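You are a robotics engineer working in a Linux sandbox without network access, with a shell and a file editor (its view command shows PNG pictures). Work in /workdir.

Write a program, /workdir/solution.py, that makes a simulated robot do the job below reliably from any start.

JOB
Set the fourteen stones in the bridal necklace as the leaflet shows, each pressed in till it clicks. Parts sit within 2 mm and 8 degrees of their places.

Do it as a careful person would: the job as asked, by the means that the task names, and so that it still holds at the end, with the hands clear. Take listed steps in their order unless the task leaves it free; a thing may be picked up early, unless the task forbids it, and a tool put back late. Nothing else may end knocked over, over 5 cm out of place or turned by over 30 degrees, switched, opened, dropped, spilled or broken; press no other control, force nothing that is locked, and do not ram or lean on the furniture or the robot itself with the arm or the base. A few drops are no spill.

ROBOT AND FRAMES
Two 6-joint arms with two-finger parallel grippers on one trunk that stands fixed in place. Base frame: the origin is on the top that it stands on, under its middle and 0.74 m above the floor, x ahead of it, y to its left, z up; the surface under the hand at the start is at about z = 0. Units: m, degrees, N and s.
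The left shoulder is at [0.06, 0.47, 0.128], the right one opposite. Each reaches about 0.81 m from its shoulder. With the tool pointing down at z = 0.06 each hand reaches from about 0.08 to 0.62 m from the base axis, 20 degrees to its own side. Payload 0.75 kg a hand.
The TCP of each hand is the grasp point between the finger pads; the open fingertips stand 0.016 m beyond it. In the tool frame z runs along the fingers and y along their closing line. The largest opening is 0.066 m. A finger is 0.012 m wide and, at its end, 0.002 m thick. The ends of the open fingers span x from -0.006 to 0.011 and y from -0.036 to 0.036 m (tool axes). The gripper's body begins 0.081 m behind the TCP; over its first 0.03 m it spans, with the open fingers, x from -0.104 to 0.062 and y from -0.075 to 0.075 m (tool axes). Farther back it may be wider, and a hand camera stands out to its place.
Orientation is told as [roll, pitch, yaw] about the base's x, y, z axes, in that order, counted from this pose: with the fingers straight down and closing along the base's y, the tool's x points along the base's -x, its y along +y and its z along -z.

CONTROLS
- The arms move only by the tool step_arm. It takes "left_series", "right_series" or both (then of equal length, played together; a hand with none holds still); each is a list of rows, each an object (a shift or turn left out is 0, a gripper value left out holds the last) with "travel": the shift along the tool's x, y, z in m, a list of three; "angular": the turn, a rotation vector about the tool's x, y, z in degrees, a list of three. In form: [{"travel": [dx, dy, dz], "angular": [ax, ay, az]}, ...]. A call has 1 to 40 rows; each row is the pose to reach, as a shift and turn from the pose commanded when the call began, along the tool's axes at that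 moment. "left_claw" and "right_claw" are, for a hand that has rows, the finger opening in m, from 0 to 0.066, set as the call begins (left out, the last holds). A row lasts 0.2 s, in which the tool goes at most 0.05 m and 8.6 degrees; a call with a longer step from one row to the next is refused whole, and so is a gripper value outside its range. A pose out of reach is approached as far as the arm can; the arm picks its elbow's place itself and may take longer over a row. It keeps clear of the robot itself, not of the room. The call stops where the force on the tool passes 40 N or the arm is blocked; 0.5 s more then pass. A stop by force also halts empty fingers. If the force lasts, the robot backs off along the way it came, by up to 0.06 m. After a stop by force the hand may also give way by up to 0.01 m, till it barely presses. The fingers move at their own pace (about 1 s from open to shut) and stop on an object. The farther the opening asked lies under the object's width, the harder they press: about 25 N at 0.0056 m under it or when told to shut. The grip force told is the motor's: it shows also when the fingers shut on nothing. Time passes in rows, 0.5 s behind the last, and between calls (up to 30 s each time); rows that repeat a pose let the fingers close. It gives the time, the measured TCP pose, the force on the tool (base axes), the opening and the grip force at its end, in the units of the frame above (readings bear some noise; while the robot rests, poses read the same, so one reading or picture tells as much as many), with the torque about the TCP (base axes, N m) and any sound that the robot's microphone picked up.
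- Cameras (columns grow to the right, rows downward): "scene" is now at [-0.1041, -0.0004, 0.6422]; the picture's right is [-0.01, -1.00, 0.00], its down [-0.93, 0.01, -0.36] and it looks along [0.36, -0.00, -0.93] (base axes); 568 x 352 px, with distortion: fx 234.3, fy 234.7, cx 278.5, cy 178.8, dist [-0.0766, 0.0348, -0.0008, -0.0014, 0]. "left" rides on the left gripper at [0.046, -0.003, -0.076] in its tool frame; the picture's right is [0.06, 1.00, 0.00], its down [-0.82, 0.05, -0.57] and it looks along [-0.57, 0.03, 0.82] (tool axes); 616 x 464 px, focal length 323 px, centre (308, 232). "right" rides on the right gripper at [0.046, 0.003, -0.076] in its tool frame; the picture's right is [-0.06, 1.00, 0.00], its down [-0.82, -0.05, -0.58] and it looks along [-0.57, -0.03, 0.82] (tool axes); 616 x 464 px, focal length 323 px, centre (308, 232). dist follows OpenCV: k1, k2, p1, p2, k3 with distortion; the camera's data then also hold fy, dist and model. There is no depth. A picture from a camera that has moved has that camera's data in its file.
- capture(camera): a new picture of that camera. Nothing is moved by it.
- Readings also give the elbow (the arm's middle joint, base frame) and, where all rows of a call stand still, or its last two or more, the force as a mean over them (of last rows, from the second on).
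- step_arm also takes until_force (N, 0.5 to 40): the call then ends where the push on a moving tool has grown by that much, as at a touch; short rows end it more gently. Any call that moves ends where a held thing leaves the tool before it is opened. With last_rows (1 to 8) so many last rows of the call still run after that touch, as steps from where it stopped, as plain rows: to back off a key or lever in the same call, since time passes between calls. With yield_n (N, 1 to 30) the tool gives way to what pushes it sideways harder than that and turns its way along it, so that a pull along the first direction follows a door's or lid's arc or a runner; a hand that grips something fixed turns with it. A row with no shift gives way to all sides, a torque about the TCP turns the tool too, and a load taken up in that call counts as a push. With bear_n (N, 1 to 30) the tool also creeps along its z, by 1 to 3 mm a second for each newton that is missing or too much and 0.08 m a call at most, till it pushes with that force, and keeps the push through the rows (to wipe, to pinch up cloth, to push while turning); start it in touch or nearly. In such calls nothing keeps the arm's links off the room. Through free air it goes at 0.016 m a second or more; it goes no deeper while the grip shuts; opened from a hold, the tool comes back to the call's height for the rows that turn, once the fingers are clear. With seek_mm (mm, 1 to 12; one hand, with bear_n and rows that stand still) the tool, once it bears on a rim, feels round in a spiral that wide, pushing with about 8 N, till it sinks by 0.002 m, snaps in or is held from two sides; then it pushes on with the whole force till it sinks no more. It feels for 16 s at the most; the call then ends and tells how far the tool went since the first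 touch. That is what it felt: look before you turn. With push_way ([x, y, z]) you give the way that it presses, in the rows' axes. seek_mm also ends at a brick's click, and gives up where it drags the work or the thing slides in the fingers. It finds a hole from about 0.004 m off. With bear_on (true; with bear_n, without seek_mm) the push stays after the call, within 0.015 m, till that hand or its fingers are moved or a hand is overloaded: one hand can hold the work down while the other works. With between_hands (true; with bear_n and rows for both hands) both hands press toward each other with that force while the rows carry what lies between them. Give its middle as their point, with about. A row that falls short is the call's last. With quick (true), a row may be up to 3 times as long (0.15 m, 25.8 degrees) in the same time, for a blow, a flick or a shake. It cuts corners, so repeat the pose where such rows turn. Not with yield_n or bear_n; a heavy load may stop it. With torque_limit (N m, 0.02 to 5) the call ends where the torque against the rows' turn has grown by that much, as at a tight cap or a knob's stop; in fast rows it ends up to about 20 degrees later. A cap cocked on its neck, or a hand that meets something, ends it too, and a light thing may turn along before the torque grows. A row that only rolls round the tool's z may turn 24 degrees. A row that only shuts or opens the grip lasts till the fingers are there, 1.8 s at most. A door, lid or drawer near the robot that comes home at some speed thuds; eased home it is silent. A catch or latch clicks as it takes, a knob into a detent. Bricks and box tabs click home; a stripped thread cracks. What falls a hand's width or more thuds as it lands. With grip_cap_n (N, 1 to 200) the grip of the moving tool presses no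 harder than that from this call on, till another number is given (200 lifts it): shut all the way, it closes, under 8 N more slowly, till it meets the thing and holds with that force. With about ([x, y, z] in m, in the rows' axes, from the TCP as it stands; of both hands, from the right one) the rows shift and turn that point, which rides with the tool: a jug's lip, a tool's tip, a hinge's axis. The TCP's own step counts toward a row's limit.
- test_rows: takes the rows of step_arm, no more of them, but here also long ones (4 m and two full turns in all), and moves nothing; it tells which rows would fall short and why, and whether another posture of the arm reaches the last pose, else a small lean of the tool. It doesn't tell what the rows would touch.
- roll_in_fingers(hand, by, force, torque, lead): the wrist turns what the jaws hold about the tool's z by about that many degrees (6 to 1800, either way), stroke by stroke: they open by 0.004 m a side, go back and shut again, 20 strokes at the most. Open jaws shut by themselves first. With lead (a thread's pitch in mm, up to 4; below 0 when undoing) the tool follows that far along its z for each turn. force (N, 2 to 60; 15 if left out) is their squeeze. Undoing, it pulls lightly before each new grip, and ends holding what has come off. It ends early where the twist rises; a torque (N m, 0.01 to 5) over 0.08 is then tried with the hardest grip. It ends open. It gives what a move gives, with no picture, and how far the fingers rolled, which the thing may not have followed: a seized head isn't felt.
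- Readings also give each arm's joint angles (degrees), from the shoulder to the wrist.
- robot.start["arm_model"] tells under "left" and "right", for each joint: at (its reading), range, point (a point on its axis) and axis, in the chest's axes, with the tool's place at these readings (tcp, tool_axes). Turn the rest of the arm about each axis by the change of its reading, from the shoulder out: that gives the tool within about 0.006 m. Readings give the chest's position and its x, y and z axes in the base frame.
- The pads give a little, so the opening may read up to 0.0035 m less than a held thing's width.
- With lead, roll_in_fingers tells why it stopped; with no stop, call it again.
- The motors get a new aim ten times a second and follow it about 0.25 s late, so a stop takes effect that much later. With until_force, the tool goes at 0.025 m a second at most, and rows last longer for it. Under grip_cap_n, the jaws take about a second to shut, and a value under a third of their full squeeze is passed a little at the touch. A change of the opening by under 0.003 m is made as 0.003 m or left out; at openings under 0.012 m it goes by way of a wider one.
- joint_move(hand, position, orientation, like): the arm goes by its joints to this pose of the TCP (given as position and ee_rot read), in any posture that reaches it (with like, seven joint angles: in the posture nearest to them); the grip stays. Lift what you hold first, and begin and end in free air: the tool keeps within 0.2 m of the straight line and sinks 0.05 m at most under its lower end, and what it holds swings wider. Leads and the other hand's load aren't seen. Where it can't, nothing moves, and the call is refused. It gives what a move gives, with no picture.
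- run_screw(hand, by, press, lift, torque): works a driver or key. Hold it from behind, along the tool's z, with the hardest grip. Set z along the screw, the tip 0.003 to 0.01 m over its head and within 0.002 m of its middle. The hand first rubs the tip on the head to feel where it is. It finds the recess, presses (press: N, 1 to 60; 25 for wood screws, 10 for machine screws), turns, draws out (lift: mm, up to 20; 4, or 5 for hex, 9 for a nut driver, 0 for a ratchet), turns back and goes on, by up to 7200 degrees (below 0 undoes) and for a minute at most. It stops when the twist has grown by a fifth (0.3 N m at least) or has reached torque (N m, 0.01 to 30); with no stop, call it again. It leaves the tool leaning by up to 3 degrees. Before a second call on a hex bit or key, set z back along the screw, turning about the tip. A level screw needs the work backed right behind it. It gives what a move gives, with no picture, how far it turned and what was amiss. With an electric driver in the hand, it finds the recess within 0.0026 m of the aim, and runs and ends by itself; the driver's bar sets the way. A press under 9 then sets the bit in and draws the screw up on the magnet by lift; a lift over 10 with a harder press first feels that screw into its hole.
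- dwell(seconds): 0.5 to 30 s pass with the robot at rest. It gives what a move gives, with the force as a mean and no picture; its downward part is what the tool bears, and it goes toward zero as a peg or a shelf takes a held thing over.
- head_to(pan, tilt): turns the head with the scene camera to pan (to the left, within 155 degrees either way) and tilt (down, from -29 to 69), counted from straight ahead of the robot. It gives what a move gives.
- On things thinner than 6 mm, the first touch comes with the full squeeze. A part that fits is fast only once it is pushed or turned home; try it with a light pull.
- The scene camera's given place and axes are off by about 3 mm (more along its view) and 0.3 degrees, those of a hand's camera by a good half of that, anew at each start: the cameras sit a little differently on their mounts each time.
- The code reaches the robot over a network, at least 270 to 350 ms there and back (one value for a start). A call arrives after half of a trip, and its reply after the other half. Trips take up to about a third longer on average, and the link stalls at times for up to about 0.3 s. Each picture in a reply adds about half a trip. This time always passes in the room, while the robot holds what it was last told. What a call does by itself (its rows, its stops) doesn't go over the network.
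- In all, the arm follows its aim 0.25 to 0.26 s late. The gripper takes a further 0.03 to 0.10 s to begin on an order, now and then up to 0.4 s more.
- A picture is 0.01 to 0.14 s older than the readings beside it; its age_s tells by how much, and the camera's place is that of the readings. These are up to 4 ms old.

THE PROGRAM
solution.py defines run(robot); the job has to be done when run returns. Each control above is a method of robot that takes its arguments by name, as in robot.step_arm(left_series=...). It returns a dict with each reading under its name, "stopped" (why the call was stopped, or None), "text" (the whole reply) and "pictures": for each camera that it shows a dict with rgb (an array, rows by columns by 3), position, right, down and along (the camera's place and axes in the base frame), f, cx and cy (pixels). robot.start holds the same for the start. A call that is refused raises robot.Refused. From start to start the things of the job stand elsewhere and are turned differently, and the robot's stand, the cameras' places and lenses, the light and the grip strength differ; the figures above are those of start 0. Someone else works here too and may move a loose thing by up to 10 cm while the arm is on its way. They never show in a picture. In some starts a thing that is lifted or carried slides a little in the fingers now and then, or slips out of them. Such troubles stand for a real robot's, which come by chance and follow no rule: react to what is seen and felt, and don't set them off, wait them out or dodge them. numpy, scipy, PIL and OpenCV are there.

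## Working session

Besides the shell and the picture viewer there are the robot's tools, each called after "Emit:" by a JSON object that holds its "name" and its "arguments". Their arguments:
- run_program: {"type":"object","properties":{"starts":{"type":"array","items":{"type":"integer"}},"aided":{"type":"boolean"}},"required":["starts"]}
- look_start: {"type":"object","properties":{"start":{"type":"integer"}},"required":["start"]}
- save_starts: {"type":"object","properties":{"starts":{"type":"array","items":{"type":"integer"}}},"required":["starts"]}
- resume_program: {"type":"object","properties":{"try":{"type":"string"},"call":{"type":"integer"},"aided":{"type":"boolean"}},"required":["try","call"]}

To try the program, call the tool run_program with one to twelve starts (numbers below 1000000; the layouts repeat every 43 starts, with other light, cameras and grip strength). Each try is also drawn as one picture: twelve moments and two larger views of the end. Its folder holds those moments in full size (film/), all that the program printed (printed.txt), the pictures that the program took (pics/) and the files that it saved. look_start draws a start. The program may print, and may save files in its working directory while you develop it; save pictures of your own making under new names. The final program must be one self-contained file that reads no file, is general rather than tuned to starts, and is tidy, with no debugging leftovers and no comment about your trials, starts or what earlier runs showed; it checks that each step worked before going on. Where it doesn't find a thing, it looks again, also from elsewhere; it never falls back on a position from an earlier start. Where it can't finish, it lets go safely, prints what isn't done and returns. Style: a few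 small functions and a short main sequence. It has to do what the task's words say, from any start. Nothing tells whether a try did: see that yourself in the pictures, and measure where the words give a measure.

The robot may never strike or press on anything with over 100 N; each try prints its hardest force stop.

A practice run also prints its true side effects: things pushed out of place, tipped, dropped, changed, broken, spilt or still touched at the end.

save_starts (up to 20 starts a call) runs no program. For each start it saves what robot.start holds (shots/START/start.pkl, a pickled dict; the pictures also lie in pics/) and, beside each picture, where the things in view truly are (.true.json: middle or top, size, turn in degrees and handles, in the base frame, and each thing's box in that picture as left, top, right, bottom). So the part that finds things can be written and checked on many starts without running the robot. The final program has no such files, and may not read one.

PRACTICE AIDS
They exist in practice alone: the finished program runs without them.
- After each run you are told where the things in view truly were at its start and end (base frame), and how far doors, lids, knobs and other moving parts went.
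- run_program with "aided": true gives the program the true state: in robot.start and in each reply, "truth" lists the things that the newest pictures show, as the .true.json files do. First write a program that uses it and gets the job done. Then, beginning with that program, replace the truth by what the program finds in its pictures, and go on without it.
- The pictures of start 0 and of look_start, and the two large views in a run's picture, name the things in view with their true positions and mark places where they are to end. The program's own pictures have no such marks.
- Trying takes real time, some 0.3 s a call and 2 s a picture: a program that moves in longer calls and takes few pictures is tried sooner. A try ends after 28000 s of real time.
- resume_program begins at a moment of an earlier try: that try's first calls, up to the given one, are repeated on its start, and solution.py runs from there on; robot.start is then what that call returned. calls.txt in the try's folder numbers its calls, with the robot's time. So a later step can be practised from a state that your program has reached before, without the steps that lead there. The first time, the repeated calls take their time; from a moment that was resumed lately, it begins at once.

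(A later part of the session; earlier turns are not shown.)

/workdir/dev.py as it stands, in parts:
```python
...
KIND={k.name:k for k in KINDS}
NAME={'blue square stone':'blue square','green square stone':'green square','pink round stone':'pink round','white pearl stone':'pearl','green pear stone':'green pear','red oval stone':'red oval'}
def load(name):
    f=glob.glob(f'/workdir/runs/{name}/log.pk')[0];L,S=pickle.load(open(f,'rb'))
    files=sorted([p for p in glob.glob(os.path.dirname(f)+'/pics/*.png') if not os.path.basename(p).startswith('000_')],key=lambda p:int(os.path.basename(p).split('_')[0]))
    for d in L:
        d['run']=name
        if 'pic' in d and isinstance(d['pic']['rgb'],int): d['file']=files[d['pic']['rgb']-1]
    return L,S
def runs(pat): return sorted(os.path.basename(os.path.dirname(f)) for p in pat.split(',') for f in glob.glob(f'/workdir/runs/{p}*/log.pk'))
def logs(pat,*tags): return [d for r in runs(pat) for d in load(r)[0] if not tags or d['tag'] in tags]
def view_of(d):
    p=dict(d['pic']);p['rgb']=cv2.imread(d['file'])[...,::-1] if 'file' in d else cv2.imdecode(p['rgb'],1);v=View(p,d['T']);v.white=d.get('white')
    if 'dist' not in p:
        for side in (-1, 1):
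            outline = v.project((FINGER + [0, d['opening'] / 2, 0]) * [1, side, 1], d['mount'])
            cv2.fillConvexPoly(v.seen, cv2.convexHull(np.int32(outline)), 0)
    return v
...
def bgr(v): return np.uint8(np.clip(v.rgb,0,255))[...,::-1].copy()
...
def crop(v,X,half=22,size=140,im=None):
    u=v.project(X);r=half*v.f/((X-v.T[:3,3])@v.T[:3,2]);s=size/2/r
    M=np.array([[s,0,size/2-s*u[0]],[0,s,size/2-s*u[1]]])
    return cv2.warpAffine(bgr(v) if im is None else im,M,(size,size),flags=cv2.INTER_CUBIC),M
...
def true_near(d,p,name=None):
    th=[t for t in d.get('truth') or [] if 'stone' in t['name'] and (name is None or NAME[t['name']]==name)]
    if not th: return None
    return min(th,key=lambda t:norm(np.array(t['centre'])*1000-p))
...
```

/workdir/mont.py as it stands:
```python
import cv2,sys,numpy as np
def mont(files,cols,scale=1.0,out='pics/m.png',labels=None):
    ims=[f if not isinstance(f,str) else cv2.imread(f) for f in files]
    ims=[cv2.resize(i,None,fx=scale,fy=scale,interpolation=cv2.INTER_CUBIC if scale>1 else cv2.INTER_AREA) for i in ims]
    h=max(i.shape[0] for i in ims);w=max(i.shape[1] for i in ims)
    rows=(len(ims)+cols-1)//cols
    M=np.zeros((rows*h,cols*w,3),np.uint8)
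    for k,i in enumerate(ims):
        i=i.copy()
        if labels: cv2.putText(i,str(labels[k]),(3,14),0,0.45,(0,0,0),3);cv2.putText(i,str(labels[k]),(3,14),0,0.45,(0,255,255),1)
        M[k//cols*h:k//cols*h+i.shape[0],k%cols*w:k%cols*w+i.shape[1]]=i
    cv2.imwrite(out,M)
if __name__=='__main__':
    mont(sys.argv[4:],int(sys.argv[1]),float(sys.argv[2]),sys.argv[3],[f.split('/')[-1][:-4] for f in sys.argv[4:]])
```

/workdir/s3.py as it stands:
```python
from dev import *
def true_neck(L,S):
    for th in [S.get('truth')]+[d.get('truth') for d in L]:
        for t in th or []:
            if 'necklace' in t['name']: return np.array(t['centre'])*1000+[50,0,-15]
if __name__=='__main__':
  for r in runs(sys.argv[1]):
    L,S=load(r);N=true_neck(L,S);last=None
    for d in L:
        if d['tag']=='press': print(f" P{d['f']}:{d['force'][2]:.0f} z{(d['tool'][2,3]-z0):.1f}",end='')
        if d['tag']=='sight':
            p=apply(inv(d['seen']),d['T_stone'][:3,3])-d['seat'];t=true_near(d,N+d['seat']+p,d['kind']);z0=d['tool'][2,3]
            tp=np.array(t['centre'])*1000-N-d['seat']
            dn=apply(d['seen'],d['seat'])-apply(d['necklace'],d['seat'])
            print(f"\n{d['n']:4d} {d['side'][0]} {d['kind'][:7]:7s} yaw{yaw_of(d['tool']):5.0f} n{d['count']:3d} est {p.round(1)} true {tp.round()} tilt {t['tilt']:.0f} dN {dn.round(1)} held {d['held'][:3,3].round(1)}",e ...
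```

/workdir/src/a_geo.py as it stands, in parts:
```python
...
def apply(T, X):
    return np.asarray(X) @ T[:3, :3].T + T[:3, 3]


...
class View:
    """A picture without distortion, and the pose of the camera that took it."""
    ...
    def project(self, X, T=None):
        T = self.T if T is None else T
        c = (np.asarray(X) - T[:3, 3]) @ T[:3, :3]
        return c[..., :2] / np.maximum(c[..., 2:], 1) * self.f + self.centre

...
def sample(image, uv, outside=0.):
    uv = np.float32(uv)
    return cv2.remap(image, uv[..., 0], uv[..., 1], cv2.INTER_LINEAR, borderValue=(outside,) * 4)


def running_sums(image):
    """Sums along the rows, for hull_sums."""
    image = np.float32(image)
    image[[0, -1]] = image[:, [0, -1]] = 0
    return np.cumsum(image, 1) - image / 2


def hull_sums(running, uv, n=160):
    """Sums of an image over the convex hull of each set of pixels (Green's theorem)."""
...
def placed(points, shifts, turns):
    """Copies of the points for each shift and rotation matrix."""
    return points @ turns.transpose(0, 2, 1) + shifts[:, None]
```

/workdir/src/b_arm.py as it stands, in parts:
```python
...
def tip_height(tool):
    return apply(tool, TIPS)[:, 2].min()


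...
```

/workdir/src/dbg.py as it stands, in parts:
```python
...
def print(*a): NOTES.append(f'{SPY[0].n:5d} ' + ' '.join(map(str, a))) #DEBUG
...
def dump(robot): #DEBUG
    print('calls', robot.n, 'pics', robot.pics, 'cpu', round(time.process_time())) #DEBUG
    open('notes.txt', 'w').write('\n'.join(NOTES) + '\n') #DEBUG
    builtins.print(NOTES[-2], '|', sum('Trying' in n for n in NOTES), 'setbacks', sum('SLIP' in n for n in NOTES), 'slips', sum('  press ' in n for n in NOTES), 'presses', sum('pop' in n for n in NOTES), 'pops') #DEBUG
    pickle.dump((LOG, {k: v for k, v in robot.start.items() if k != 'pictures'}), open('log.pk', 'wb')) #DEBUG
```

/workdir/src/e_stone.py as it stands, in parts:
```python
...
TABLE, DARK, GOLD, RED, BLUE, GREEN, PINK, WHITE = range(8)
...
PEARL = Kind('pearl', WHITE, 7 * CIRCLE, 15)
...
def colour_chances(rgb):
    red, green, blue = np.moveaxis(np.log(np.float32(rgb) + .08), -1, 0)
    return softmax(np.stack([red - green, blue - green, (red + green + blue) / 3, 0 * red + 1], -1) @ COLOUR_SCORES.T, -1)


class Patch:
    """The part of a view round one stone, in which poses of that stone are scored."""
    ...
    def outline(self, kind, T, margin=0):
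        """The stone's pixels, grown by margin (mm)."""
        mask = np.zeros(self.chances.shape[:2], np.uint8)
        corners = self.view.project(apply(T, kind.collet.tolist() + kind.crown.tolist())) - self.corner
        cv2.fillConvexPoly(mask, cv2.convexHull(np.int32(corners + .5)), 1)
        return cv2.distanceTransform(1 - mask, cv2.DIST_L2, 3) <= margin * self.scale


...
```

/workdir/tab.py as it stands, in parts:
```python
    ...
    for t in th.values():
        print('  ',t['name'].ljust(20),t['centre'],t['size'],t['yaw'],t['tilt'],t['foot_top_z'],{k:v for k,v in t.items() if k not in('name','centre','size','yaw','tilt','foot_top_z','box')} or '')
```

```bash
cd /workdir && f() { echo "== $*"; python tr.py 023_start$1 $2 $3 | cut -c1-210; }; f 111 672 700 | grep -v " step " ; f 111 683 689;  f 111 750 800 | grep -v " step "; f 110 228 262 | grep -v " step "; f 110 241 246; f 105 468 520 | grep -v " step "; f 105 494 499
```

```text
== 111 672 700
675 inspect [ 368. -356.   86.] yaw -1 lean 1 lag [-0.1  0.2  0.4  0.3 -0.2 -0.2] green pear [ 368. -357.   16.] t32 q0.80 c312 lv6 | green pear [ 380. -358.   10.] t26
680 hover   [ 368. -356.   52.] yaw 83 lean -1 lag [-0.   0.3  0.6 -0.4 -0.2  0.2] green pear [ 370. -359.   16.] t32 q0.72 c287 lv6 | green pear [ 380. -358.   10.] t26
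684 tap     [ 369. -361.   22.] yaw 83 lean -0 lag [-0.   0.3  0.5 -0.4 -0.1  0.2] green pear [ 370. -359.   15.] t32 q0.71 c249 lv5 | green pear [ 380. -358.   10.] t26
686 shut    [ 369. -360.   27.] yaw 84 lean 0 lag [-0.2  0.5  0.2 -0.4 -0.1  0.2]
693 inspect [435. 165.  75.] yaw 1 lean 1 lag [-0.2  0.4  0.8 -0.2 -0.4 -0. ] red oval [430. 159.   6.] t0 q0.78 c184 lv0 | red oval [430. 158.   6.] t0
698 hover   [434. 157.  36.] yaw -4 lean 0 lag [-0.1 -0.1  1.3 -0.4 -0.4 -0.1] red oval [432. 158.   6.] t0 q0.86 c181 lv0 | red oval [430. 158.   6.] t0
== 111 683 689
683 step    r [ 380.1 -358.9   22. ] [-3.1, 2.1, 85.0] F [-3.5, -1.4, 13.2] o 39.5  
684 tap     [ 369. -361.   22.] yaw 83 lean -0 lag [-0.   0.3  0.5 -0.4 -0.1  0.2] green pear [ 370. -359.   15.] t32 q0.71 c249 lv5 | green pear [ 380. -358.   10.] t26
685 step    r [ 378.9 -358.3   27.4] [-3.2, 2.2, 85.0] F [0.0, 0.1, 2.7] o 38.8  
686 step    r [ 380.  -358.7   27.1] [-3.4, 2.2, 85.2] F [0.2, 0.3, 6.1] o 18.9  
686 shut    [ 369. -360.   27.] yaw 84 lean 0 lag [-0.2  0.5  0.2 -0.4 -0.1  0.2]
687 step    r [ 376.5 -362.7   64.3] [-2.2, 3.3, 84.9] F [-0.4, 0.2, -1.9] o 0.0  stopped in row 2 (right hand): the held thing left the tool; the commanded pose is now the measured one
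688 step    r [ 377.8 -362.5   64.9] [-2.5, 3.1, 84.9] F [0.2, 0.7, 0.3] o 17.1  
== 111 750 800
753 inspect [ 370. -356.   85.] yaw -0 lean 1 lag [-0.1 -0.1  0.5  0.7 -0.3 -0.3] green pear [ 370. -356.   16.] t25 q0.77 c336 lv6 | green pear [ 381. -358.    9.] t21
758 hover   [ 370. -354.   52.] yaw 62 lean -1 lag [-0.4  0.3  0.5  0.2 -0.2 -0.6] green pear [ 371. -358.   16.] t25 q0.71 c283 lv6 | green pear [ 381. -358.    9.] t21
762 tap     [ 371. -361.   22.] yaw 63 lean -0 lag [-0.3  0.3  0.5  0.2 -0.2 -0.4] green pear [ 371. -359.   14.] t25 q0.71 c251 lv5 | green pear [ 382. -358.    9.] t21
764 shut    [ 369. -363.   25.] yaw 62 lean 0 lag [-0.   0.4  0.2  0.1 -0.1 -0.1]
769 inspect [ 369. -361.   79.] yaw 62 lean 1 lag [-0.   0.4  0.2  0.1 -0.1 -0.1] green pear [ 375. -352.    6.] t0 q0.80 c374 lv0 | green pear [ 385. -354.    6.] t0
774 hover   [ 378. -354.   38.] yaw 4 lean -0 lag [-0.2  0.3  0.5 -0.1 -0.1 -0.1] green pear [ 376. -352.    6.] t0 q0.82 c398 lv0 | green pear [ 385. -354.    6.] t0
778 tap     [ 376. -356.   16.] yaw 4 lean 0 lag [-0.1  0.4  0.4 -0.1 -0.1 -0. ] green pear [ 376. -352.    5.] t0 q0.81 c352 lv-1 | green pear [ 385. -354.    6.] t0
780 shut    [ 376. -356.   20.] yaw 4 lean 0 lag [-0.4  0.5  0.4  0.2 -0.1 -0.5]
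789 down    [229.  22.  33.] yaw -0 lean -0 lag [-0.  -0.2  0.4  0.5 -0.2 -0.2]
796 inspect [225.  31.  82.] yaw -0 lean 1 lag [-0.1 -0.2  1.6  0.  -0.5 -0.3] green pear [235.  22.  18.] t0 q0.88 c381 lv12 | green pear [234.  21.  18.] t0
== 110 228 262
234 inspect [220. 176.  84.] yaw 1 lean 0 lag [-0.2 -1.1  1.   0.4 -0.4  0.5] pearl [222. 170.   6.] t0 q0.79 c131 lv0 | pearl [223. 167.   6.] t0
239 hover   [221. 169.  45.] yaw -50 lean -1 lag [-0.3  0.6  0.3  0.2 -0.3 -0.3] pearl [222. 168.   6.] t0 q0.83 c124 lv0 | pearl [223. 167.   6.] t0
242 tap     [225. 165.  21.] yaw -51 lean -0 lag [-0.3  0.5  0.5  0.2 -0.3 -0.4] pearl [221. 169.  10.] t0 q0.70 c116 lv4 | pearl [223. 167.   6.] t0
250 inspect [ 224. -342.   77.] yaw -1 lean 15 lag [-0.3  0.3  0.5  0.1 -0.1 -0.2] pearl [ 205. -342.    6.] t0 q0.72 c151 lv0 | pearl [ 204. -344.    6.] t0
255 hover   [ 214. -344.   35.] yaw -17 lean 16 lag [-0.1 -0.   0.1 -0.7  0.2 -0.3] pearl [ 205. -341.    6.] t0 q0.72 c151 lv0 | pearl [ 204. -344.    6.] t0
259 tap     [ 211. -342.   16.] yaw -16 lean 15 lag [-0.2 -0.1  0.2 -0.8  0.2 -0.4] pearl [ 205. -341.    5.] t0 q0.64 c132 lv-1 | pearl [ 204. -344.    6.] t0
261 shut    [ 211. -341.   18.] yaw -16 lean 15 lag [-0.6 -0.1  0.4 -0.6  0.2 -0.9]
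== 110 241 246
241 step    l [227.3 166.6  21. ] [-0.6, 0.7, -49.5] F [-2.3, 4.2, 16.8] o 30.8  
242 tap     [225. 165.  21.] yaw -51 lean -0 lag [-0.3  0.5  0.5  0.2 -0.3 -0.4] pearl [221. 169.  10.] t0 q0.70 c116 lv4 | pearl [223. 167.   6.] t0
243 step    l [224.6 168.5  26.3] [-0.8, 1.0, -49.6] F [0.3, -0.6, 0.7] o 31.0  
244 step    l [225.9 167.6  29.3] [-0.8, 0.2, -49.8] F [-0.7, -0.9, 5.1] o 0.0  stopped in row 1 (left hand): the held thing left the tool; the commanded pose is now the measured one
245 step    l [223.9 172.5  67.2] [-0.6, 1.8, -49.9] F [-0.9, -0.3, -1.2] o 0.0  
== 105 468 520
472 inspect [239. 308.  81.] yaw -0 lean 0 lag [-0.1  0.5  0.5  0.2 -0.3 -0.4] pearl [239. 308.   7.] t99 q0.84 c47 lv0 | pearl [237. 312.   7.] t90
477 hover   [242. 335.  41.] yaw -94 lean -46 lag [-0.   0.2  0.1 -1.1 -0.2  0.7] pearl [240. 304.   7.] t99 q0.03 c111 lv0 | pearl [237. 312.   7.] t90
480 tap     [243. 311.  23.] yaw -95 lean -46 lag [ 0.1  0.1  0.2 -1.1 -0.2  0.7] pearl [241. 313.  12.] t99 q-0.34 c91 lv5 | pearl [237. 312.   7.] t90
482 shut    [243. 318.  25.] yaw -95 lean -45 lag [ 0.1  0.1  0.3 -1.1 -0.3  0.7]
487 inspect [134. 337.  77.] yaw -95 lean 15 lag [ 0.1  0.1  0.3 -1.1 -0.3  0.7] pearl [133. 358.   7.] t12 q0.80 c148 lv0 | pearl [131. 363.   6.] t0
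492 hover   [158. 350.  39.] yaw -22 lean 29 lag [-0.1  0.3  0.5 -0.3  0.  -0.3] pearl [133. 358.   7.] t12 q0.69 c156 lv0 | pearl [131. 363.   6.] t0
496 tap     [142. 355.  16.] yaw -22 lean 29 lag [ 0.   0.2  0.7 -0.2 -0.  -0.3] pearl [133. 359.   7.] t12 q0.55 c132 lv-1 | pearl [131. 363.   6.] t0
501 inspect [237. 315.  79.] yaw -23 lean 2 lag [ 0.   0.2  0.7 -0.2 -0.  -0.3] pearl [239. 303.   7.] t89 q0.85 c55 lv0 | pearl [239. 307.   7.] t90
506 hover   [235. 323.  36.] yaw 95 lean 30 lag [-0.2 -0.2  0.3 -1.1  0.2  0.8] pearl [241. 302.   7.] t89 q0.77 c67 lv0 | pearl [239. 307.   7.] t90
509 tap     [242. 309.  18.] yaw 95 lean 30 lag [-0.1 -0.2  0.2 -1.1  0.2  0.8] pearl [242. 302.   8.] t89 q0.64 c66 lv1 | pearl [239. 307.   7.] t90
511 shut    [240. 308.  20.] yaw 95 lean 30 lag [-0.3 -0.1  0.1 -0.7  0.  -0.1]
520 down    [226.  12.  31.] yaw 45 lean -45 lag [-0.3 -2.   1.5  0.2 -0.4  0.4]
== 105 494 499
494 step    l [145.2 364.9  15.2] [4.9, 29.3, -19.9] F [1.6, -0.3, 4.3] o 31.6  
495 step    l [145.2 364.9  15.1] [5.0, 29.3, -19.9] F [3.8, -1.0, 16.7] o 31.6  
496 tap     [142. 355.  16.] yaw -22 lean 29 lag [ 0.   0.2  0.7 -0.2 -0.  -0.3] pearl [133. 359.   7.] t12 q0.55 c132 lv-1 | pearl [131. 363.   6.] t0
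497 step    l [145.8 365.   21.1] [4.9, 29.5, -19.9] F [0.8, -0.7, 1.2] o 31.6  
498 step    l [152.7 363.8  63. ] [5.5, 30.5, -20.3] F [0.0, 0.6, -2.1] o 31.6  
```

```bash
cd /workdir && cat > q13.py <<'E'
from dev import *
rows=[]
for r in runs(sys.argv[1]):
    L,S=load(r)
    for i,d in enumerate(L):
        if d['tag']=='hover': h=d
        if d['tag']=='tap':
            t=true_near(d,d['stone']['T'][:3,3])
            sh=next((e for e in L[i+1:i+9] if e['tag']=='shut'),None)
            if t is None or sh is None: continue
            j=L.index(sh) if 0 else next(k for k in range(i,i+9) if L[k] is sh)
            nx=[e for e in L[j+1:j+5] if e['tag']=='step'][:2]
            ok=sh['opening']>8 and all(e['o']>8 and not e['stopped'] for e in nx) and nx[0]['o']<sh['opening']+5
            rows.append((r,d['n'],h['fit'],h['lean'],h['stone']['level'],t['foot_top_z'][0]*1000,d['dz'],t['tilt'],ok,d['stone']['quality'],tip_height(sh['before'])-d['stone']['level']))
A=np.array([x[2:] for x in rows],float)
for name,m in(('fit',A[:,0]>0),('lean0',(A[:,0]==0)&(A[:,1]==0)),('lean',A[:,1]!=0)):
    e=A[m,2]+A[m,4]-A[m,3];print(name,m.sum(),'tap-true',np.percentile(e,[0,2,10,50,90,98,100]),'fails',(A[m,6]==0).sum())
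for x in rows:
    if not x[8] or x[6]>2.2 or abs(x[4]-x[5])>3 or x[10]>7.5: print(x[0][1:],x[1],'fit',int(x[2]),'lean',x[3],f'exp {x[4]:.0f} true {x[5]:.0f} dz {x[6]:.1f} tilt {x[7]} ok {int(x[8])} q {x[9]:.2f} gap {x[10]:.1f}')
E
python q13.py 021,022,023
```

```text
fit 435 tap-true [-4.27 -2.25 -1.4  -0.31  1.47  2.54  4.32] fails 3
lean0 157 tap-true [-5.25 -3.   -1.24 -0.55  1.21  5.94  6.84] fails 6
lean 93 tap-true [-6.84 -4.55 -2.06 -0.66  4.25  6.75  7.61] fails 3
21_start14 228 fit 1 lean 0 exp 12 true 12 dz 2.4 tilt 0 ok 1 q 0.57 gap 5.9
21_start14 272 fit 0 lean 38 exp 0 true -5 dz -2.7 tilt 129 ok 1 q 0.77 gap 1.0
21_start2 622 fit 0 lean 0 exp 6 true -2 dz -6.0 tilt 23 ok 0 q 0.52 gap 2.5
21_start2 695 fit 0 lean 0 exp 0 true -2 dz 4.8 tilt 30 ok 1 q 0.59 gap 2.6
21_start21 757 fit 0 lean 0 exp 0 true -1 dz 5.0 tilt 35 ok 1 q 0.62 gap 2.7
21_start37 73 fit 1 lean 0 exp 0 true 0 dz 3.0 tilt 0 ok 1 q 0.75 gap 4.3
21_start37 219 fit 1 lean 0 exp 12 true 12 dz 2.8 tilt 0 ok 1 q 0.58 gap 5.1
21_start37 272 fit 1 lean 0 exp 12 true 12 dz 2.7 tilt 0 ok 1 q 0.50 gap 5.4
21_start37 325 fit 1 lean 0 exp 12 true 12 dz 2.7 tilt 0 ok 1 q 0.40 gap 5.4
21_start37 449 fit 0 lean -45 exp 0 true -4 dz 2.2 tilt 129 ok 1 q 0.25 gap 1.7
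21_start37 477 fit 1 lean 0 exp 12 true 12 dz 2.4 tilt 0 ok 1 q 0.70 gap 4.4
21_start37 594 fit 1 lean 0 exp 12 true 12 dz 2.6 tilt 0 ok 1 q 0.71 gap 5.5
21_start37 694 fit 1 lean 0 exp 12 true 12 dz 2.4 tilt 0 ok 1 q 0.68 gap 5.5
22_start14 221 fit 1 lean 0 exp 12 true 12 dz 2.3 tilt 0 ok 1 q 0.65 gap 4.2
22_start14 266 fit 0 lean 38 exp 0 true -5 dz -3.0 tilt 129 ok 1 q 0.74 gap 1.4
22_start14 307 fit 0 lean -45 exp 12 true 7 dz 0.1 tilt 129 ok 1 q 0.28 gap 2.2
22_start14 365 fit 1 lean 0 exp 0 true 0 dz 2.3 tilt 0 ok 1 q 0.64 gap 4.7
22_start14 468 fit 1 lean 0 exp 0 true 0 dz 2.3 tilt 0 ok 1 q 0.71 gap 5.2
22_start14 559 fit 1 lean 0 exp 12 true 12 dz 2.4 tilt 0 ok 1 q 0.62 gap 5.0
22_start14 823 fit 1 lean 0 exp 12 true 12 dz 2.5 tilt 0 ok 1 q 0.78 gap 4.7
22_start32 256 fit 1 lean 0 exp 0 true -2 dz -0.7 tilt 90 ok 0 q 0.00 gap 6.2
22_start32 331 fit 0 lean 38 exp 0 true -2 dz 3.4 tilt 90 ok 1 q 0.48 gap 2.5
22_start32 781 fit 0 lean 0 exp 6 true 2 dz -0.2 tilt 11 ok 1 q 0.65 gap 5.0
22_start32 899 fit 0 lean 38 exp 0 true -4 dz -0.6 tilt 130 ok 1 q 0.80 gap 1.1
22_start47 74 fit 1 lean 0 exp 0 true 0 dz -0.8 tilt 0 ok 0 q 0.00 gap 4.4
22_start51 607 fit 0 lean -30 exp 0 true -2 dz 5.3 tilt 90 ok 1 q 0.13 gap 2.6
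22_start52 519 fit 0 lean 0 exp 0 true 0 dz 3.5 tilt 0 ok 0 q 0.74 gap 5.7
22_start60 214 fit 1 lean 0 exp 12 true 12 dz 2.2 tilt 0 ok 1 q 0.72 gap 5.5
22_start60 316 fit 1 lean 0 exp 0 true 0 dz 4.3 tilt 0 ok 1 q 0.66 gap 5.5
22_start60 376 fit 1 lean 0 exp 12 true 12 dz 2.2 tilt 0 ok 1 q 0.61 gap 5.7
22_start60 471 fit 1 lean 0 exp 12 true 12 dz 2.3 tilt 0 ok 1 q 0.68 gap 5.8
22_start60 529 fit 1 lean 0 exp 12 true 12 dz 2.3 tilt 0 ok 1 q 0.73 gap 5.4
22_start60 685 fit 1 lean 0 exp 12 true 12 dz 2.3 tilt 0 ok 1 q 0.66 gap 4.9
22_start60 716 fit 1 lean 0 exp 0 true 0 dz 2.5 tilt 0 ok 1 q 0.83 gap 4.7
22_start66 434 fit 1 lean 0 exp 0 true 0 dz 2.4 tilt 0 ok 1 q 0.76 gap 5.1
22_start74 121 fit 0 lean 30 exp 0 true 6 dz -0.8 tilt 0 ok 1 q 0.65 gap 1.8
22_start74 219 fit 0 lean 38 exp 0 true -4 dz 0.3 tilt 129 ok 1 q 0.77 gap 2.7
22_start74 425 fit 0 lean 0 exp 0 true 0 dz -0.2 tilt 0 ok 0 q 0.55 gap 4.3
23_start102 285 fit 0 lean -30 exp 0 true 0 dz -0.9 tilt 0 ok 0 q 0.66 gap 2.1
23_start105 72 fit 0 lean 0 exp 0 true 0 dz 6.2 tilt 29 ok 1 q 0.37 gap 5.6
23_start105 480 fit 0 lean -45 exp 0 true -3 dz 4.6 tilt 90 ok 0 q -0.34 gap 2.6
23_start108 133 fit 1 lean 0 exp 0 true 0 dz 2.6 tilt 0 ok 1 q 0.70 gap 5.6
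23_start108 516 fit 0 lean 0 exp 0 true -1 dz 5.0 tilt 26 ok 1 q 0.66 gap 6.0
23_start108 715 fit 0 lean 30 exp 0 true -1 dz 4.3 tilt 32 ok 1 q 0.71 gap 2.2
23_start110 605 fit 0 lean -15 exp 0 true -2 dz 4.6 tilt 32 ok 1 q 0.61 gap 2.5
23_start110 724 fit 1 lean 0 exp 0 true 0 dz 3.8 tilt 0 ok 0 q 0.48 gap 4.4
23_start111 684 fit 0 lean 0 exp 6 true 0 dz -1.3 tilt 26 ok 0 q 0.71 gap 5.3
23_start111 762 fit 0 lean 0 exp 6 true -1 dz -1.4 tilt 21 ok 0 q 0.71 gap 4.9
23_start92 438 fit 0 lean -45 exp 0 true -1 dz 4.9 tilt 24 ok 0 q 0.41 gap 3.5
23_start92 519 fit 0 lean 30 exp 0 true -1 dz 3.8 tilt 24 ok 1 q 0.64 gap 2.7
23_start96 380 fit 0 lean 0 exp 0 true 6 dz 5.4 tilt 0 ok 1 q 0.24 gap 5.3
23_start98 214 fit 0 lean 0 exp 0 true 6 dz 0.8 tilt 0 ok 1 q 0.40 gap 5.8
23_start98 604 fit 0 lean 0 exp 15 true 14 dz 4.8 tilt 0 ok 0 q -0.04 gap 5.1
23_start99 73 fit 1 lean 0 exp 0 true 0 dz 2.7 tilt 0 ok 1 q 0.80 gap 5.0
```

```bash
cd /workdir && f() { echo "== $*"; python tr.py 023_start$1 $2 $3 | cut -c1-210; }; f 98 255 345 | grep -v " step " ; f 98 570 660 | grep -v " step "; f 110 300 346 | grep -v " step "
```

```text
== 98 255 345
257 inspect [181. -34.  89.] yaw 47 lean 1 lag [ 0.2 -1.   1.4  0.4 -0.3 -0.5] blue square [175. -35.  18.] t0 q0.54 c138 lv12 | blue square [178. -36.  18.] t0
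262 hover   [174. -36.  57.] yaw 46 lean -1 lag [-0.1  0.4  0.4  0.5 -0.3 -0.5] blue square [176. -36.  18.] t0 q0.52 c144 lv12 | blue square [178. -36.  18.] t0
266 tap     [177. -34.  28.] yaw 46 lean -0 lag [-0.2  0.3  0.5  0.5 -0.3 -0.6] blue square [177. -36.  17.] t0 q0.70 c156 lv11 | blue square [178. -36.  18.] t0
268 shut    [180. -34.  33.] yaw 47 lean -0 lag [-0.2  0.3  0.6  0.6 -0.3 -0.6]
274 sight   [274. -35.  58.] yaw 89 lean -0 lag [-0.2  0.3  0.5  0.1 -0.2 -0.2] n139 w0 est [-1.4  0.5 41.3] true [-2.  1. 43.] t0 dN [ 0.3 -0.1  0.4] held [ 3.6  0.  16.4]
278 sight   [273. -33.  39.] yaw 88 lean -0 lag [-0.1  0.2  0.7  0.1 -0.3 -0.2] n118 w0 est [-3.2  2.  24.1] true [-3.  3. 24.] t1 dN [0.5 0.3 0.3] held [ 3.6 -0.7 16.3]
280 sight   [277. -36.  37.] yaw 88 lean 0 lag [-0.1  0.3  0.6  0.1 -0.2 -0.2] n99 w0 est [ 0.1  0.6 22. ] true [ 1. -0. 22.] t1 dN [ 0.6 -1.2  0.3] held [ 4.2  0.3 14.5]
281 heard   snap
281 press   [276. -36.  35.] yaw 88 lean 0 lag [-0.1  0.3  0.6  0.1 -0.2 -0.2]
287 inspect [ 241. -294.   84.] yaw 88 lean -0 lag [-0.1  0.3  0.6  0.1 -0.2 -0.2] pearl [ 245. -297.   12.] t0 q0.78 c157 lv6 | pearl [ 251. -297.   12.] t0
292 hover   [ 244. -294.   45.] yaw 91 lean -0 lag [-0.2  0.7  0.4 -0.2 -0.1 -0.2] pearl [ 245. -297.   12.] t0 q0.76 c131 lv6 | pearl [ 251. -297.   12.] t0
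296 tap     [ 245. -294.   23.] yaw 91 lean -0 lag [-0.2  0.7  0.4 -0.2 -0.1 -0.2] pearl [ 245. -297.   12.] t0 q0.81 c129 lv6 | pearl [ 251. -297.   12.] t0
299 shut    [ 244. -295.   28.] yaw 91 lean 0 lag [-0.2  0.6  0.3 -0.2  0.1 -0.2]
305 sight   [305. -52.  57.] yaw 86 lean 0 lag [-0.4  0.6  0.1  0.2  0.1 -0.5] n101 w0 est [ 3.7  1.  40.4] true [-1. -3. 42.] t1 dN [ 0.6 -0.9  0.7] held [ 3.  -0.  16.3]
309 sight   [300. -52.  39.] yaw 85 lean -0 lag [-0.3  0.5  0.3  0.2 -0.  -0.5] n72 w0 est [ 2.6  1.  24.1] true [-6. -2. 24.] t0 dN [ 0.7 -1.3  0.4] held [ 1.6 -4.9 16.3]
311 sight   [298. -52.  39.] yaw 85 lean -0 lag [-0.2  0.4  0.5  0.2 -0.1 -0.4] n67 w0 est [ 2.4 -0.  24. ] true [-8. -3. 24.] t0 dN [ 0.7 -1.   0.5] held [ 2.  -8.7 14.4]
313 sight   [296. -52.  39.] yaw 85 lean 0 lag [-0.2  0.3  0.6  0.2 -0.1 -0.4] n72 w0 est [ 2.4  0.4 24. ] true [-10.  -2.  24.] t0 dN [ 0.7 -1.2  0.5] held [  2.3 -10.   14.4]
315 sight   [293. -51.  38.] yaw 86 lean 0 lag [-0.3  0.3  0.7  0.2 -0.1 -0.4] n75 w0 est [ 2.4  2.7 23.6] true [-14.  -2.  24.] t0 dN [ 0.8 -1.2  0.1] held [  2.  -12.4  14.4]
317 sight   [291. -54.  35.] yaw 85 lean 0 lag [-0.3  0.3  0.7  0.2 -0.1 -0.5] n66 w0 est [ 1.5 -0.9 22.1] true [-16.  -5.  20.] t0 dN [ 0.9 -1.3  0.3] held [  0.1 -15.8  14.8]
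318 press   [291. -54.  35.] yaw 85 lean 0 lag [-0.3  0.3  0.7  0.2 -0.1 -0.5]
319 press   [291. -54.  35.] yaw 85 lean 0 lag [-0.3  0.3  0.7  0.2 -0.1 -0.5]
327 sight   [304. -53.  57.] yaw 85 lean -0 lag [-0.2  0.6  0.2 -0.  -0.  -0.4] n128 w0 est [-5.1  2.9 22. ] true [-16.  -5.  20.] t0 dN [ 0.6 -0.9  0.6] held [  0.  -17.1  12.6]
330 search  [259. -55. 251.] yaw 0 lean 0 lag [-0.2  0.6  0.2 -0.  -0.  -0.4]
333 inspect [  88. -186.   78.] yaw 1 lean -1 lag [-0.2  0.6  0.2 -0.  -0.  -0.4] pearl [  84. -186.    6.] t0 q0.76 c149 lv0 | pearl [  88. -188.    6.] t0
338 hover   [  89. -186.   38.] yaw -20 lean -1 lag [-0.3  0.6  0.2  0.9  0.1 -1. ] pearl [  85. -187.    6.] t0 q0.76 c149 lv0 | pearl [  88. -188.    6.] t0
342 tap     [  88. -188.   16.] yaw -21 lean 0 lag [-0.3  0.6  0.2  0.9  0.1 -1. ] pearl [  85. -187.    5.] t0 q0.80 c129 lv-1 | pearl [  88. -188.    6.] t0
344 shut    [  88. -188.   19.] yaw -20 lean -0 lag [-0.2  0.5  0.2  0.9  0.2 -0.6]
== 98 570 660
575 inspect [288. -61.  86.] yaw -43 lean -0 lag [-0.3  0.3  0.4  0.3  0.  -0.5] pearl [286. -57.  21.] t0 q0.86 c142 lv15 | pearl [287. -56.  20.] t0
580 inspect [312. -83.  82.] yaw 137 lean -30 lag [-0.3  0.3  0.4  0.3  0.  -0.5] pearl [285. -56.  21.] t0 q0.58 c104 lv15 | pearl [287. -56.  20.] t0
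585 hover   [281. -56.  53.] yaw -176 lean 0 lag [-0.3  0.5  0.2  0.3  0.2 -0.4] pearl [285. -58.  21.] t0 q0.84 c121 lv15 | pearl [287. -56.  20.] t0
591 inspect [280. -64.  83.] yaw -176 lean -1 lag [-0.3  0.4  0.4  0.3  0.1 -0.4] pearl [285. -58.  21.] t0 q0.75 c115 lv15 | pearl [287. -56.  20.] t0
596 inspect [253. -66.  77.] yaw 4 lean -30 lag [-0.3  0.4  0.4  0.3  0.1 -0.4] pearl [284. -58.  21.] t0 q0.61 c109 lv15 | pearl [287. -56.  20.] t0
601 hover   [284. -57.  53.] yaw 113 lean -0 lag [-0.1  0.4  0.3  0.2  0.1 -0.3] pearl [284. -57.  21.] t0 q0.35 c127 lv15 | pearl [287. -56.  20.] t0
604 tap     [282. -55.  37.] yaw 114 lean -0 lag [-0.3  0.6  0.   0.2  0.2 -0.3] pearl [286. -59.  26.] t0 q-0.04 c96 lv20 | pearl [289. -55.  20.] t0
607 shut    [286. -57.  43.] yaw 114 lean 0 lag [-0.2  0.5  0.4  0.1 -0.1 -0.4]
612 inspect [282. -61.  83.] yaw 114 lean 2 lag [-0.2  0.5  0.4  0.1 -0.1 -0.4] pearl [290. -54.  21.] t0 q0.65 c109 lv15 | pearl [293. -53.  20.] t0
617 inspect [275. -30.  85.] yaw -66 lean -31 lag [-0.2  0.5  0.4  0.1 -0.1 -0.4] pearl [290. -55.  21.] t0 q0.22 c100 lv15 | pearl [293. -53.  20.] t0
622 inspect [318. -45.  87.] yaw -156 lean -30 lag [-0.2  0.5  0.4  0.1 -0.1 -0.4] pearl [290. -54.  24.] t39 q0.53 c115 lv15 | pearl [293. -53.  20.] t0
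627 hover   [286. -55.  55.] yaw 179 lean -0 lag [-0.3  0.5  0.2  0.  -0.1 -0.4] pearl [290. -55.  24.] t39 q0.80 c120 lv15 | pearl [293. -53.  20.] t0
630 tap     [289. -55.  34.] yaw 180 lean 0 lag [-0.1  0.3  0.5  0.  -0.2 -0.2] pearl [291. -56.  26.] t39 q0.50 c117 lv17 | pearl [293. -53.  20.] t0
632 shut    [287. -56.  38.] yaw 179 lean 0 lag [-0.1  0.3  0.4  0.  -0.  -0.4]
641 down    [175. -36.  30.] yaw -150 lean 31 lag [-0.4  0.6 -0.5  1.  -0.  -0.8]
650 inspect [187. -28.  89.] yaw 1 lean 0 lag [-0.1  0.2  0.2  0.3  0.   0.3] pearl [188. -29.  18.] t0 q0.69 c114 lv12 | pearl [186. -29.  18.] t0
655 hover   [192. -30.  50.] yaw -36 lean -0 lag [-0.   0.2  0.4  0.5 -0.1 -0.1] pearl [188. -30.  18.] t0 q0.62 c108 lv12 | pearl [186. -29.  18.] t0
658 tap     [190. -32.  29.] yaw -37 lean 0 lag [-0.1  0.2  0.4  0.5 -0.1 -0.1] pearl [188. -30.  18.] t0 q0.55 c100 lv12 | pearl [186. -29.  18.] t0
660 shut    [190. -30.  32.] yaw -37 lean 1 lag [-0.   0.1  0.6  0.4 -0.2 -0.2]
== 110 300 346
305 inspect [  70. -178.   75.] yaw 52 lean 0 lag [-0.4 -0.3  0.8 -0.3 -0.3 -0.6] pearl [  65. -179.    6.] t0 q0.76 c148 lv0 | pearl [  64. -180.    6.] t0
310 hover   [  68. -176.   37.] yaw 83 lean -0 lag [-0.2 -0.4  0.8  0.2 -0.2 -0.5] pearl [  64. -179.    6.] t0 q0.73 c131 lv0 | pearl [  64. -180.    6.] t0
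314 tap     [  65. -175.   17.] yaw 83 lean -0 lag [-0.2 -0.6  1.1  0.2 -0.3 -0.6] pearl [  65. -179.    6.] t0 q0.01 c41 lv-1 | pearl [  64. -180.    6.] t0
316 shut    [  65. -178.   22.] yaw 83 lean -0 lag [-0.4 -0.4  0.8  0.5 -0.2 -0.9]
322 sight   [254.  -8.  58.] yaw 86 lean -0 lag [-0.3 -0.3  0.7 -0.2 -0.2 -0.4] n113 w0 est [ 1.2 -1.4 41.6] true [-2. -1. 41.] t1 dN [ 0.4 -0.2  0.3] held [ 1.4 -0.  16.3]
326 sight   [252.  -3.  40.] yaw 85 lean -1 lag [-0.2 -0.4  0.8 -0.2 -0.3 -0.4] n90 w0 est [ 4.1  4.  24.1] true [-3.  4. 24.] t0 dN [ 0.3 -0.4 -0. ] held [ 2.8 -3.6 16.2]
328 sight   [250.  -6.  40.] yaw 85 lean -0 lag [-0.1 -0.5  1.1 -0.2 -0.4 -0.3] n89 w0 est [ 2.8  1.7 24. ] true [-5.  1. 24.] t0 dN [ 0.4 -0.5  0. ] held [ 2.2 -7.8 16. ]
330 sight   [247.  -6.  40.] yaw 85 lean -0 lag [-0.2 -0.7  1.3 -0.2 -0.5 -0.4] n95 w0 est [ 0.2  1.3 23.8] true [-8.  1. 24.] t0 dN [ 0.5 -0.5 -0.1] held [ 1.5 -8.8 16.1]
332 sight   [247.  -9.  40.] yaw 85 lean -0 lag [-0.2 -0.5  1.1 -0.2 -0.4 -0.3] n95 w0 est [ 0.1 -1.6 23.6] true [-9. -2. 24.] t1 dN [ 0.4 -0.5 -0.1] held [ 1.4 -9.4 16.2]
334 sight   [244.  -6.  40.] yaw 85 lean -0 lag [-0.4 -0.5  1.1 -0.2 -0.4 -0.7] n92 w0 est [-2.7  1.5 23.5] true [-11.   1.  24.] t1 dN [ 0.3 -0.3  0. ] held [ 1.4 -9.5 16.3]
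336 sight   [248.  -8.  40.] yaw 85 lean -0 lag [-0.3 -0.5  1.  -0.2 -0.4 -0.7] n101 w0 est [ 1.1 -0.9 23.8] true [-8. -1. 24.] t1 dN [ 0.4 -0.4 -0.1] held [ 1.4 -9.5 16.3]
338 sight   [245.  -7.  40.] yaw 85 lean -0 lag [-0.3 -0.5  1.1 -0.2 -0.4 -0.7] n101 w0 est [-1.3  0.1 24. ] true [-10.   0.  24.] t1 dN [ 0.4 -0.3 -0. ] held [ 1.5 -9.8 16. ]
340 sight   [248.  -7.  40.] yaw 85 lean -0 lag [-0.4 -0.5  1.  -0.2 -0.4 -0.7] n106 w0 est [ 0.7  0.3 24. ] true [-8.  0. 24.] t1 dN [ 0.4 -0.5  0. ] held [ 1.6 -9.5 15.7]
342 sight   [250.  -8.  40.] yaw 85 lean -0 lag [-0.3 -0.6  1.2 -0.2 -0.4 -0.6] n93 w0 est [ 3.  -0.4 23.9] true [-6. -1. 24.] t1 dN [ 0.4 -0.3 -0.1] held [ 1.5 -9.3 15.8]
344 sight   [248.  -8.  40.] yaw 86 lean -0 lag [-0.3 -0.6  1.2 -0.2 -0.5 -0.5] n100 w0 est [ 1.2 -0.2 23.9] true [-8.  0. 24.] t0 dN [ 0.4 -0.3 -0.1] held [ 1.5 -9.4 15.9]
346 sight   [247.  -7.  40.] yaw 86 lean -0 lag [-0.3 -0.6  1.2 -0.2 -0.4 -0.5] n102 w0 est [-0.1  0.1 24. ] true [-9.  0. 24.] t0 dN [ 0.4 -0.3 -0. ] held [ 1.6 -9.7 15.9]
```

```bash
cd /workdir && python - <<'E'
from dev import *
ims=[];lab=[]
for r,ns in(('023_start98',(305,309)),('023_start110',(322,326))):
  for d in logs(r,'sight'):
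    if d['n'] in ns:
        v=view_of(d);k=KIND[d['kind']];im=bgr(v)
        cv2.drawContours(im,cv2.findContours(1-v.seen,cv2.RETR_LIST,cv2.CHAIN_APPROX_NONE)[0],-1,(0,0,255),1)
        im,M=crop(v,d['guess'][:3,3],25,320,im)
        for T,c in((d['guess'],(0,255,0)),(d['T_stone'],(255,255,0))):
            cv2.polylines(im,[cv2.convexHull(np.int32((v.project(apply(T,k.crown))@M[:,:2].T+M[:,2])*16))],True,c,1,cv2.LINE_AA,4)
        ims.append(im);lab.append(f"{d['n']} sc {d['score']:.0f}")
mont(ims,4,1,labels=lab)
M=[];W={}
for r in runs('022,023'):
    L=logs(r,'sight')
    for s in('left','right'):
        Y={}
        for d in L:
            if d['side']==s and d['opening']<25 and d['height']: Y.setdefault(d['kind'],[]).append((inv(d['tool'])@d['T_stone'])[1,3])
        y=np.concatenate([v for k,v in Y.items() if k not in('pearl','green pear')]);M.append((y.mean(),y.std()))
        for k,v in Y.items(): W.setdefault(k,[]).extend(np.array(v)-y.mean())
M=np.array(M);print('per arm mean',np.percentile(M[:,0],[0,10,50,90,100]),'sd',np.percentile(M[:,1],[0,50,100]))
for k,v in W.items(): print(k,np.percentile(v,[0,3,16,50,84,97,100]))
E
```

```text
per arm mean [-0.21 -0.09  0.1   0.22  0.37] sd [0.01 0.12 0.29]
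green square [-0.18 -0.17 -0.04  0.03  0.12  0.28  0.36]
blue square [-0.4  -0.35 -0.2   0.02  0.17  0.28  0.6 ]
pink round [-0.23 -0.21 -0.11  0.01  0.09  0.18  0.32]
pearl [-17.3   -9.6   -0.14   0.02   0.14   1.98   3.55]
red oval [-0.34 -0.25 -0.12 -0.01  0.11  0.22  0.47]
green pear [-0.21 -0.18 -0.13 -0.01  0.09  0.16  0.17]
```

View /workdir/pics/m.png

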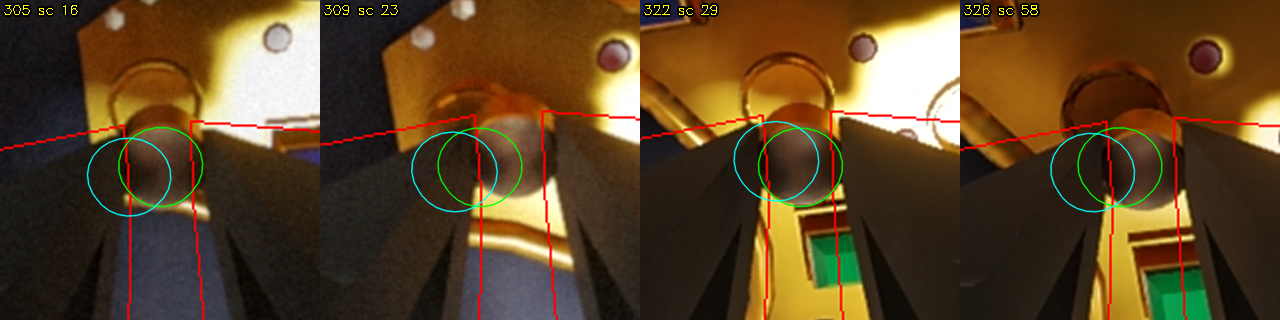

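```bash
cd /workdir && cat > q14.py <<'E'
from dev import *
from s3 import true_neck
D=[]
for r in runs('021,022,023'):
    L,S=load(r);N=true_neck(L,S)
    if N is None: continue
    for i,d in enumerate(L):
        if d['tag']!='sight' or d['opening']>25 or d['kind']!='pearl' and i%4: continue
        tool=d['tool'];t=true_near(d,N+apply(inv(d['seen']),apply(tool,[2.5,0,15.5])),d['kind'])
        if t is None: continue
        P=apply(d['seen'],np.array(t['centre'])*1000-N);h=apply(inv(tool),P)
        if norm(h-[2.5,0,15.5])>6: continue
        v=view_of(d);p=Patch(v,P,at_seat=True);half=len(p.chances)//2;uv=p.corner+np.mgrid[:2*half,:2*half].T
        z=(inv(tool)@d['T_stone'])[2,3]
        D.append(dict(r=r,n=d['n'],kind=d['kind'],rgb=np.float16(sample(v.rgb,uv)/v.white),corner=p.corner,scale=p.scale,T=v.T,f=v.f,c=v.centre,tool=tool,h=h,z=z,R=d['T_stone'][:3,:3],held=d['held']))
pickle.dump(D,open('held.pk','wb'));print(len(D))
E
python q14.py && cat > q15.py <<'E'
from dev import *
from scipy.special import expit
D=pickle.load(open('held.pk','rb'))
xs=np.arange(-8,8.01,.25)
def curve(d,var):
    rgb=np.float32(d['rgb']);ch=colour_chances(rgb);kind=KIND[d['kind']]
    table,dark,gold=np.moveaxis(ch[...,:3],2,0);own=ch[...,kind.colour];white=ch[...,WHITE]
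    br=(rgb[...,2]+.02)/(rgb[...,0]+.02)
    if var[0]=='sat': gold=gold*expit((var[1]-br)*var[2])
    collet=gold-table-.4*dark
    crown=.3+.7*own*(kind is not PEARL)-1.3*gold
    if var[0]=='old': crown=.3+.7*own-1.3*gold
    if len(var)>3:
        gl=np.clip((rgb.mean(2)-var[3])*5,0,1)*(kind is PEARL);crown=crown*(1-gl)-gl*var[4]
    run=running_sums(np.dstack([collet,crown-collet]))
    v=View.__new__(View);v.T,v.f,v.centre=d['T'],d['f'],d['c']
    shifts=apply(d['tool'],np.c_[d['h'][0]+xs,0*xs,0*xs+d['z']]);turns=np.repeat(d['R'][None],len(xs),0)
    low,high=(v.project(placed(X,shifts,turns))-d['corner'] for X in(kind.collet,kind.crown))
    return (hull_sums(run,np.concatenate([low,high],1))[:,0]+hull_sums(run,high)[:,1])/d['scale']**2
for var in [('old',),('flat',),('sat',.5,20),('sat',.42,20),('sat',.35,20),('sat',.42,20,1.1,.5),('sat',.42,20,1.1,1),('sat',.42,20,.9,1)]:
    C=np.array([curve(d,var) for d in D]);pearl=np.array([d['kind']=='pearl' for d in D])
    for name,m in(('pearl',pearl),('other',~pearl)):
        e=xs[C[m].argmax(1)];e2=xs[(C[m]-2*np.maximum(abs(xs)-3,0)**2).argmax(1)]
        print(var,name,m.sum(),'free',np.percentile(e,[0,1,16,50,84,99,100]),(abs(e)>2.5).sum(),'prior',e2.min(),e2.max(),(abs(e2)>2.5).sum())
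E
python q15.py
```

```text
674
('old',) pearl 429 free [-8.   -8.   -1.25 -0.25  0.75  1.75  2.5 ] 23 prior -7.0 2.5 13
('old',) other 245 free [-2.5  -2.   -1.    0.    0.75  2.    2.75] 2 prior -2.5 2.75 2
('flat',) pearl 429 free [-8.   -7.44 -1.   -0.25  0.75  1.75  2.5 ] 8 prior -3.5 2.5 3
('flat',) other 245 free [-2.5  -2.   -1.    0.    0.75  2.    2.75] 2 prior -2.5 2.75 2
('sat', 0.5, 20) pearl 429 free [-8.   -2.75 -1.   -0.25  0.75  1.75  2.5 ] 6 prior -2.75 2.5 2
('sat', 0.5, 20) other 245 free [-2.5  -2.   -1.    0.    0.75  2.    2.75] 2 prior -2.5 2.75 2
('sat', 0.42, 20) pearl 429 free [-2.5  -2.   -1.   -0.25  0.75  2.    2.5 ] 0 prior -2.5 2.5 0
('sat', 0.42, 20) other 245 free [-2.5  -1.89 -1.    0.    1.    2.    2.75] 2 prior -2.5 2.75 2
('sat', 0.35, 20) pearl 429 free [-2.5  -1.75 -0.88  0.    1.    2.    2.5 ] 0 prior -2.5 2.5 0
('sat', 0.35, 20) other 245 free [-2.5  -2.   -1.    0.    1.    2.    2.75] 2 prior -2.5 2.75 2
('sat', 0.42, 20, 1.1, 0.5) pearl 429 free [-2.5  -2.   -1.   -0.25  0.75  1.75  2.5 ] 0 prior -2.5 2.5 0
('sat', 0.42, 20, 1.1, 0.5) other 245 free [-2.5  -1.89 -1.    0.    1.    2.    2.75] 2 prior -2.5 2.75 2
('sat', 0.42, 20, 1.1, 1) pearl 429 free [-8.   -2.36 -1.   -0.25  0.75  1.75  2.5 ] 3 prior -2.5 2.5 0
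('sat', 0.42, 20, 1.1, 1) other 245 free [-2.5  -1.89 -1.    0.    1.    2.    2.75] 2 prior -2.5 2.75 2
('sat', 0.42, 20, 0.9, 1) pearl 429 free [-8.   -8.   -1.   -0.25  0.5   1.75  2.5 ] 17 prior -5.0 2.5 1
('sat', 0.42, 20, 0.9, 1) other 245 free [-2.5  -1.89 -1.    0.    1.    2.    2.75] 2 prior -2.5 2.75 2
```

```bash
cd /workdir && python tr.py 023_start111 322 334 | cut -c1-200; python - <<'E'
from dev import *
rows=[]
for r in runs('021,022,023'):
    R=[]
    for d in logs(r,'inspect'):
        s=d['stone'];t=true_near(d,s['T'][:3,3])
        if s['kind']!='pearl' or t is None: continue
        real=NAME[t['name']]=='pearl' and norm(np.array(t['centre'])*1000-s['T'][:3,3])<20
        v=view_of(d);p=Patch(v,s['T'][:3,3]);half=len(p.chances)//2;uv=p.corner+np.mgrid[:2*half,:2*half].T
        rgb=sample(v.rgb,uv);m=p.outline(PEARL,s['T'])&(p.chances[...,WHITE]>.5)
        if m.sum()<20: continue
        x=(rgb[m][:,0]>250).mean(),(rgb[m].min(1)>245).mean(),np.median(rgb[m][:,1]/v.white[1]),np.median((rgb[m]/v.white)[:,2]/(rgb[m]/v.white)[:,0])
        if real: R.append(x)
        else: print('  not',r,d['n'],np.round(x,2),s['sure'],round(s['quality'],2),v.white)
    print(r[4:],len(R),np.max(R,0),np.min(R,0)[2:],v.white)
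E
```

```text
322 step    r [148.8 -68.5  21.1] [3.3, 2.7, -115.8] F [0.8, 0.8, 3.1] o 12.6  
322 shut    [146. -79.  21.] yaw -117 lean 0 lag [-0.3  0.2  0.2  0.9 -0.1 -0.6]
323 step    r [148.8 -73.5  59. ] [3.9, 1.0, -116.3] F [-0.2, -0.5, -1.7] o 12.6  
325 step    r [212.8 -66.3  74.7] [-4.2, 0.7, 97.5] F [-1.1, -4.1, 0.2] o 12.6  
327 step    r [276.9 -59.6  80.8] [2.6, -3.3, -49.2] F [-1.7, -3.2, -0.8] o 12.6  
329 step    r [303.5 -57.1  83.2] [4.0, 0.3, -107.8] F [-1.9, -3.8, -1.4] o 12.6  
331 step    r [304.1 -55.   58.7] [3.7, 1.1, -108.0] F [0.2, 1.0, 1.3] o 12.6  
332 sight   [298. -63.  59.] yaw -108 lean 0 lag [-0.2  0.3  0.3  0.3 -0.2 -0.1] n98 w0 est [-1.2  0.3 43.5] true [-0.  1. 45.] t1 dN [-0.2 -0.1  0.1] held [ 3.3  0.  15.7]
333 step    r [304.1 -55.   58.7] [3.7, 1.1, -108.0] F [0.1, -0.3, 0.7] o 12.6  
  not 021_start0 783 [0.95 0.   1.2  0.79] True 0.57 [190. 212. 194.]
start0 4 [0.3  0.07 1.11 0.87] [0.83 0.73] [190. 212. 194.]
start1 49 [0.46 0.28 1.15 0.88] [0.74 0.64] [172. 195. 186.]
start14 43 [0.46 0.28 1.15 0.88] [0.74 0.64] [172. 195. 186.]
start2 14 [0.4  0.27 1.2  0.87] [0.87 0.7 ] [175. 207. 189.]
start21 6 [0.4  0.27 1.2  0.87] [0.87 0.7 ] [175. 207. 189.]Traceback (most recent call last):
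  File "<stdin>", line 15, in <module>
    return _wrapreduction(a, np.maximum, 'max', axis, None, out,
                          keepdims=keepdims, initial=initial, where=where)
    return ufunc.reduce(obj, axis, dtype, out, **passkwargs)
           ~~~~~~~~~~~~^^^^^^^^^^^^^^^^^^^^^^^^^^^^^^^^^^^^^
ValueError: zero-size array to reduction operation maximum which has no identity
```

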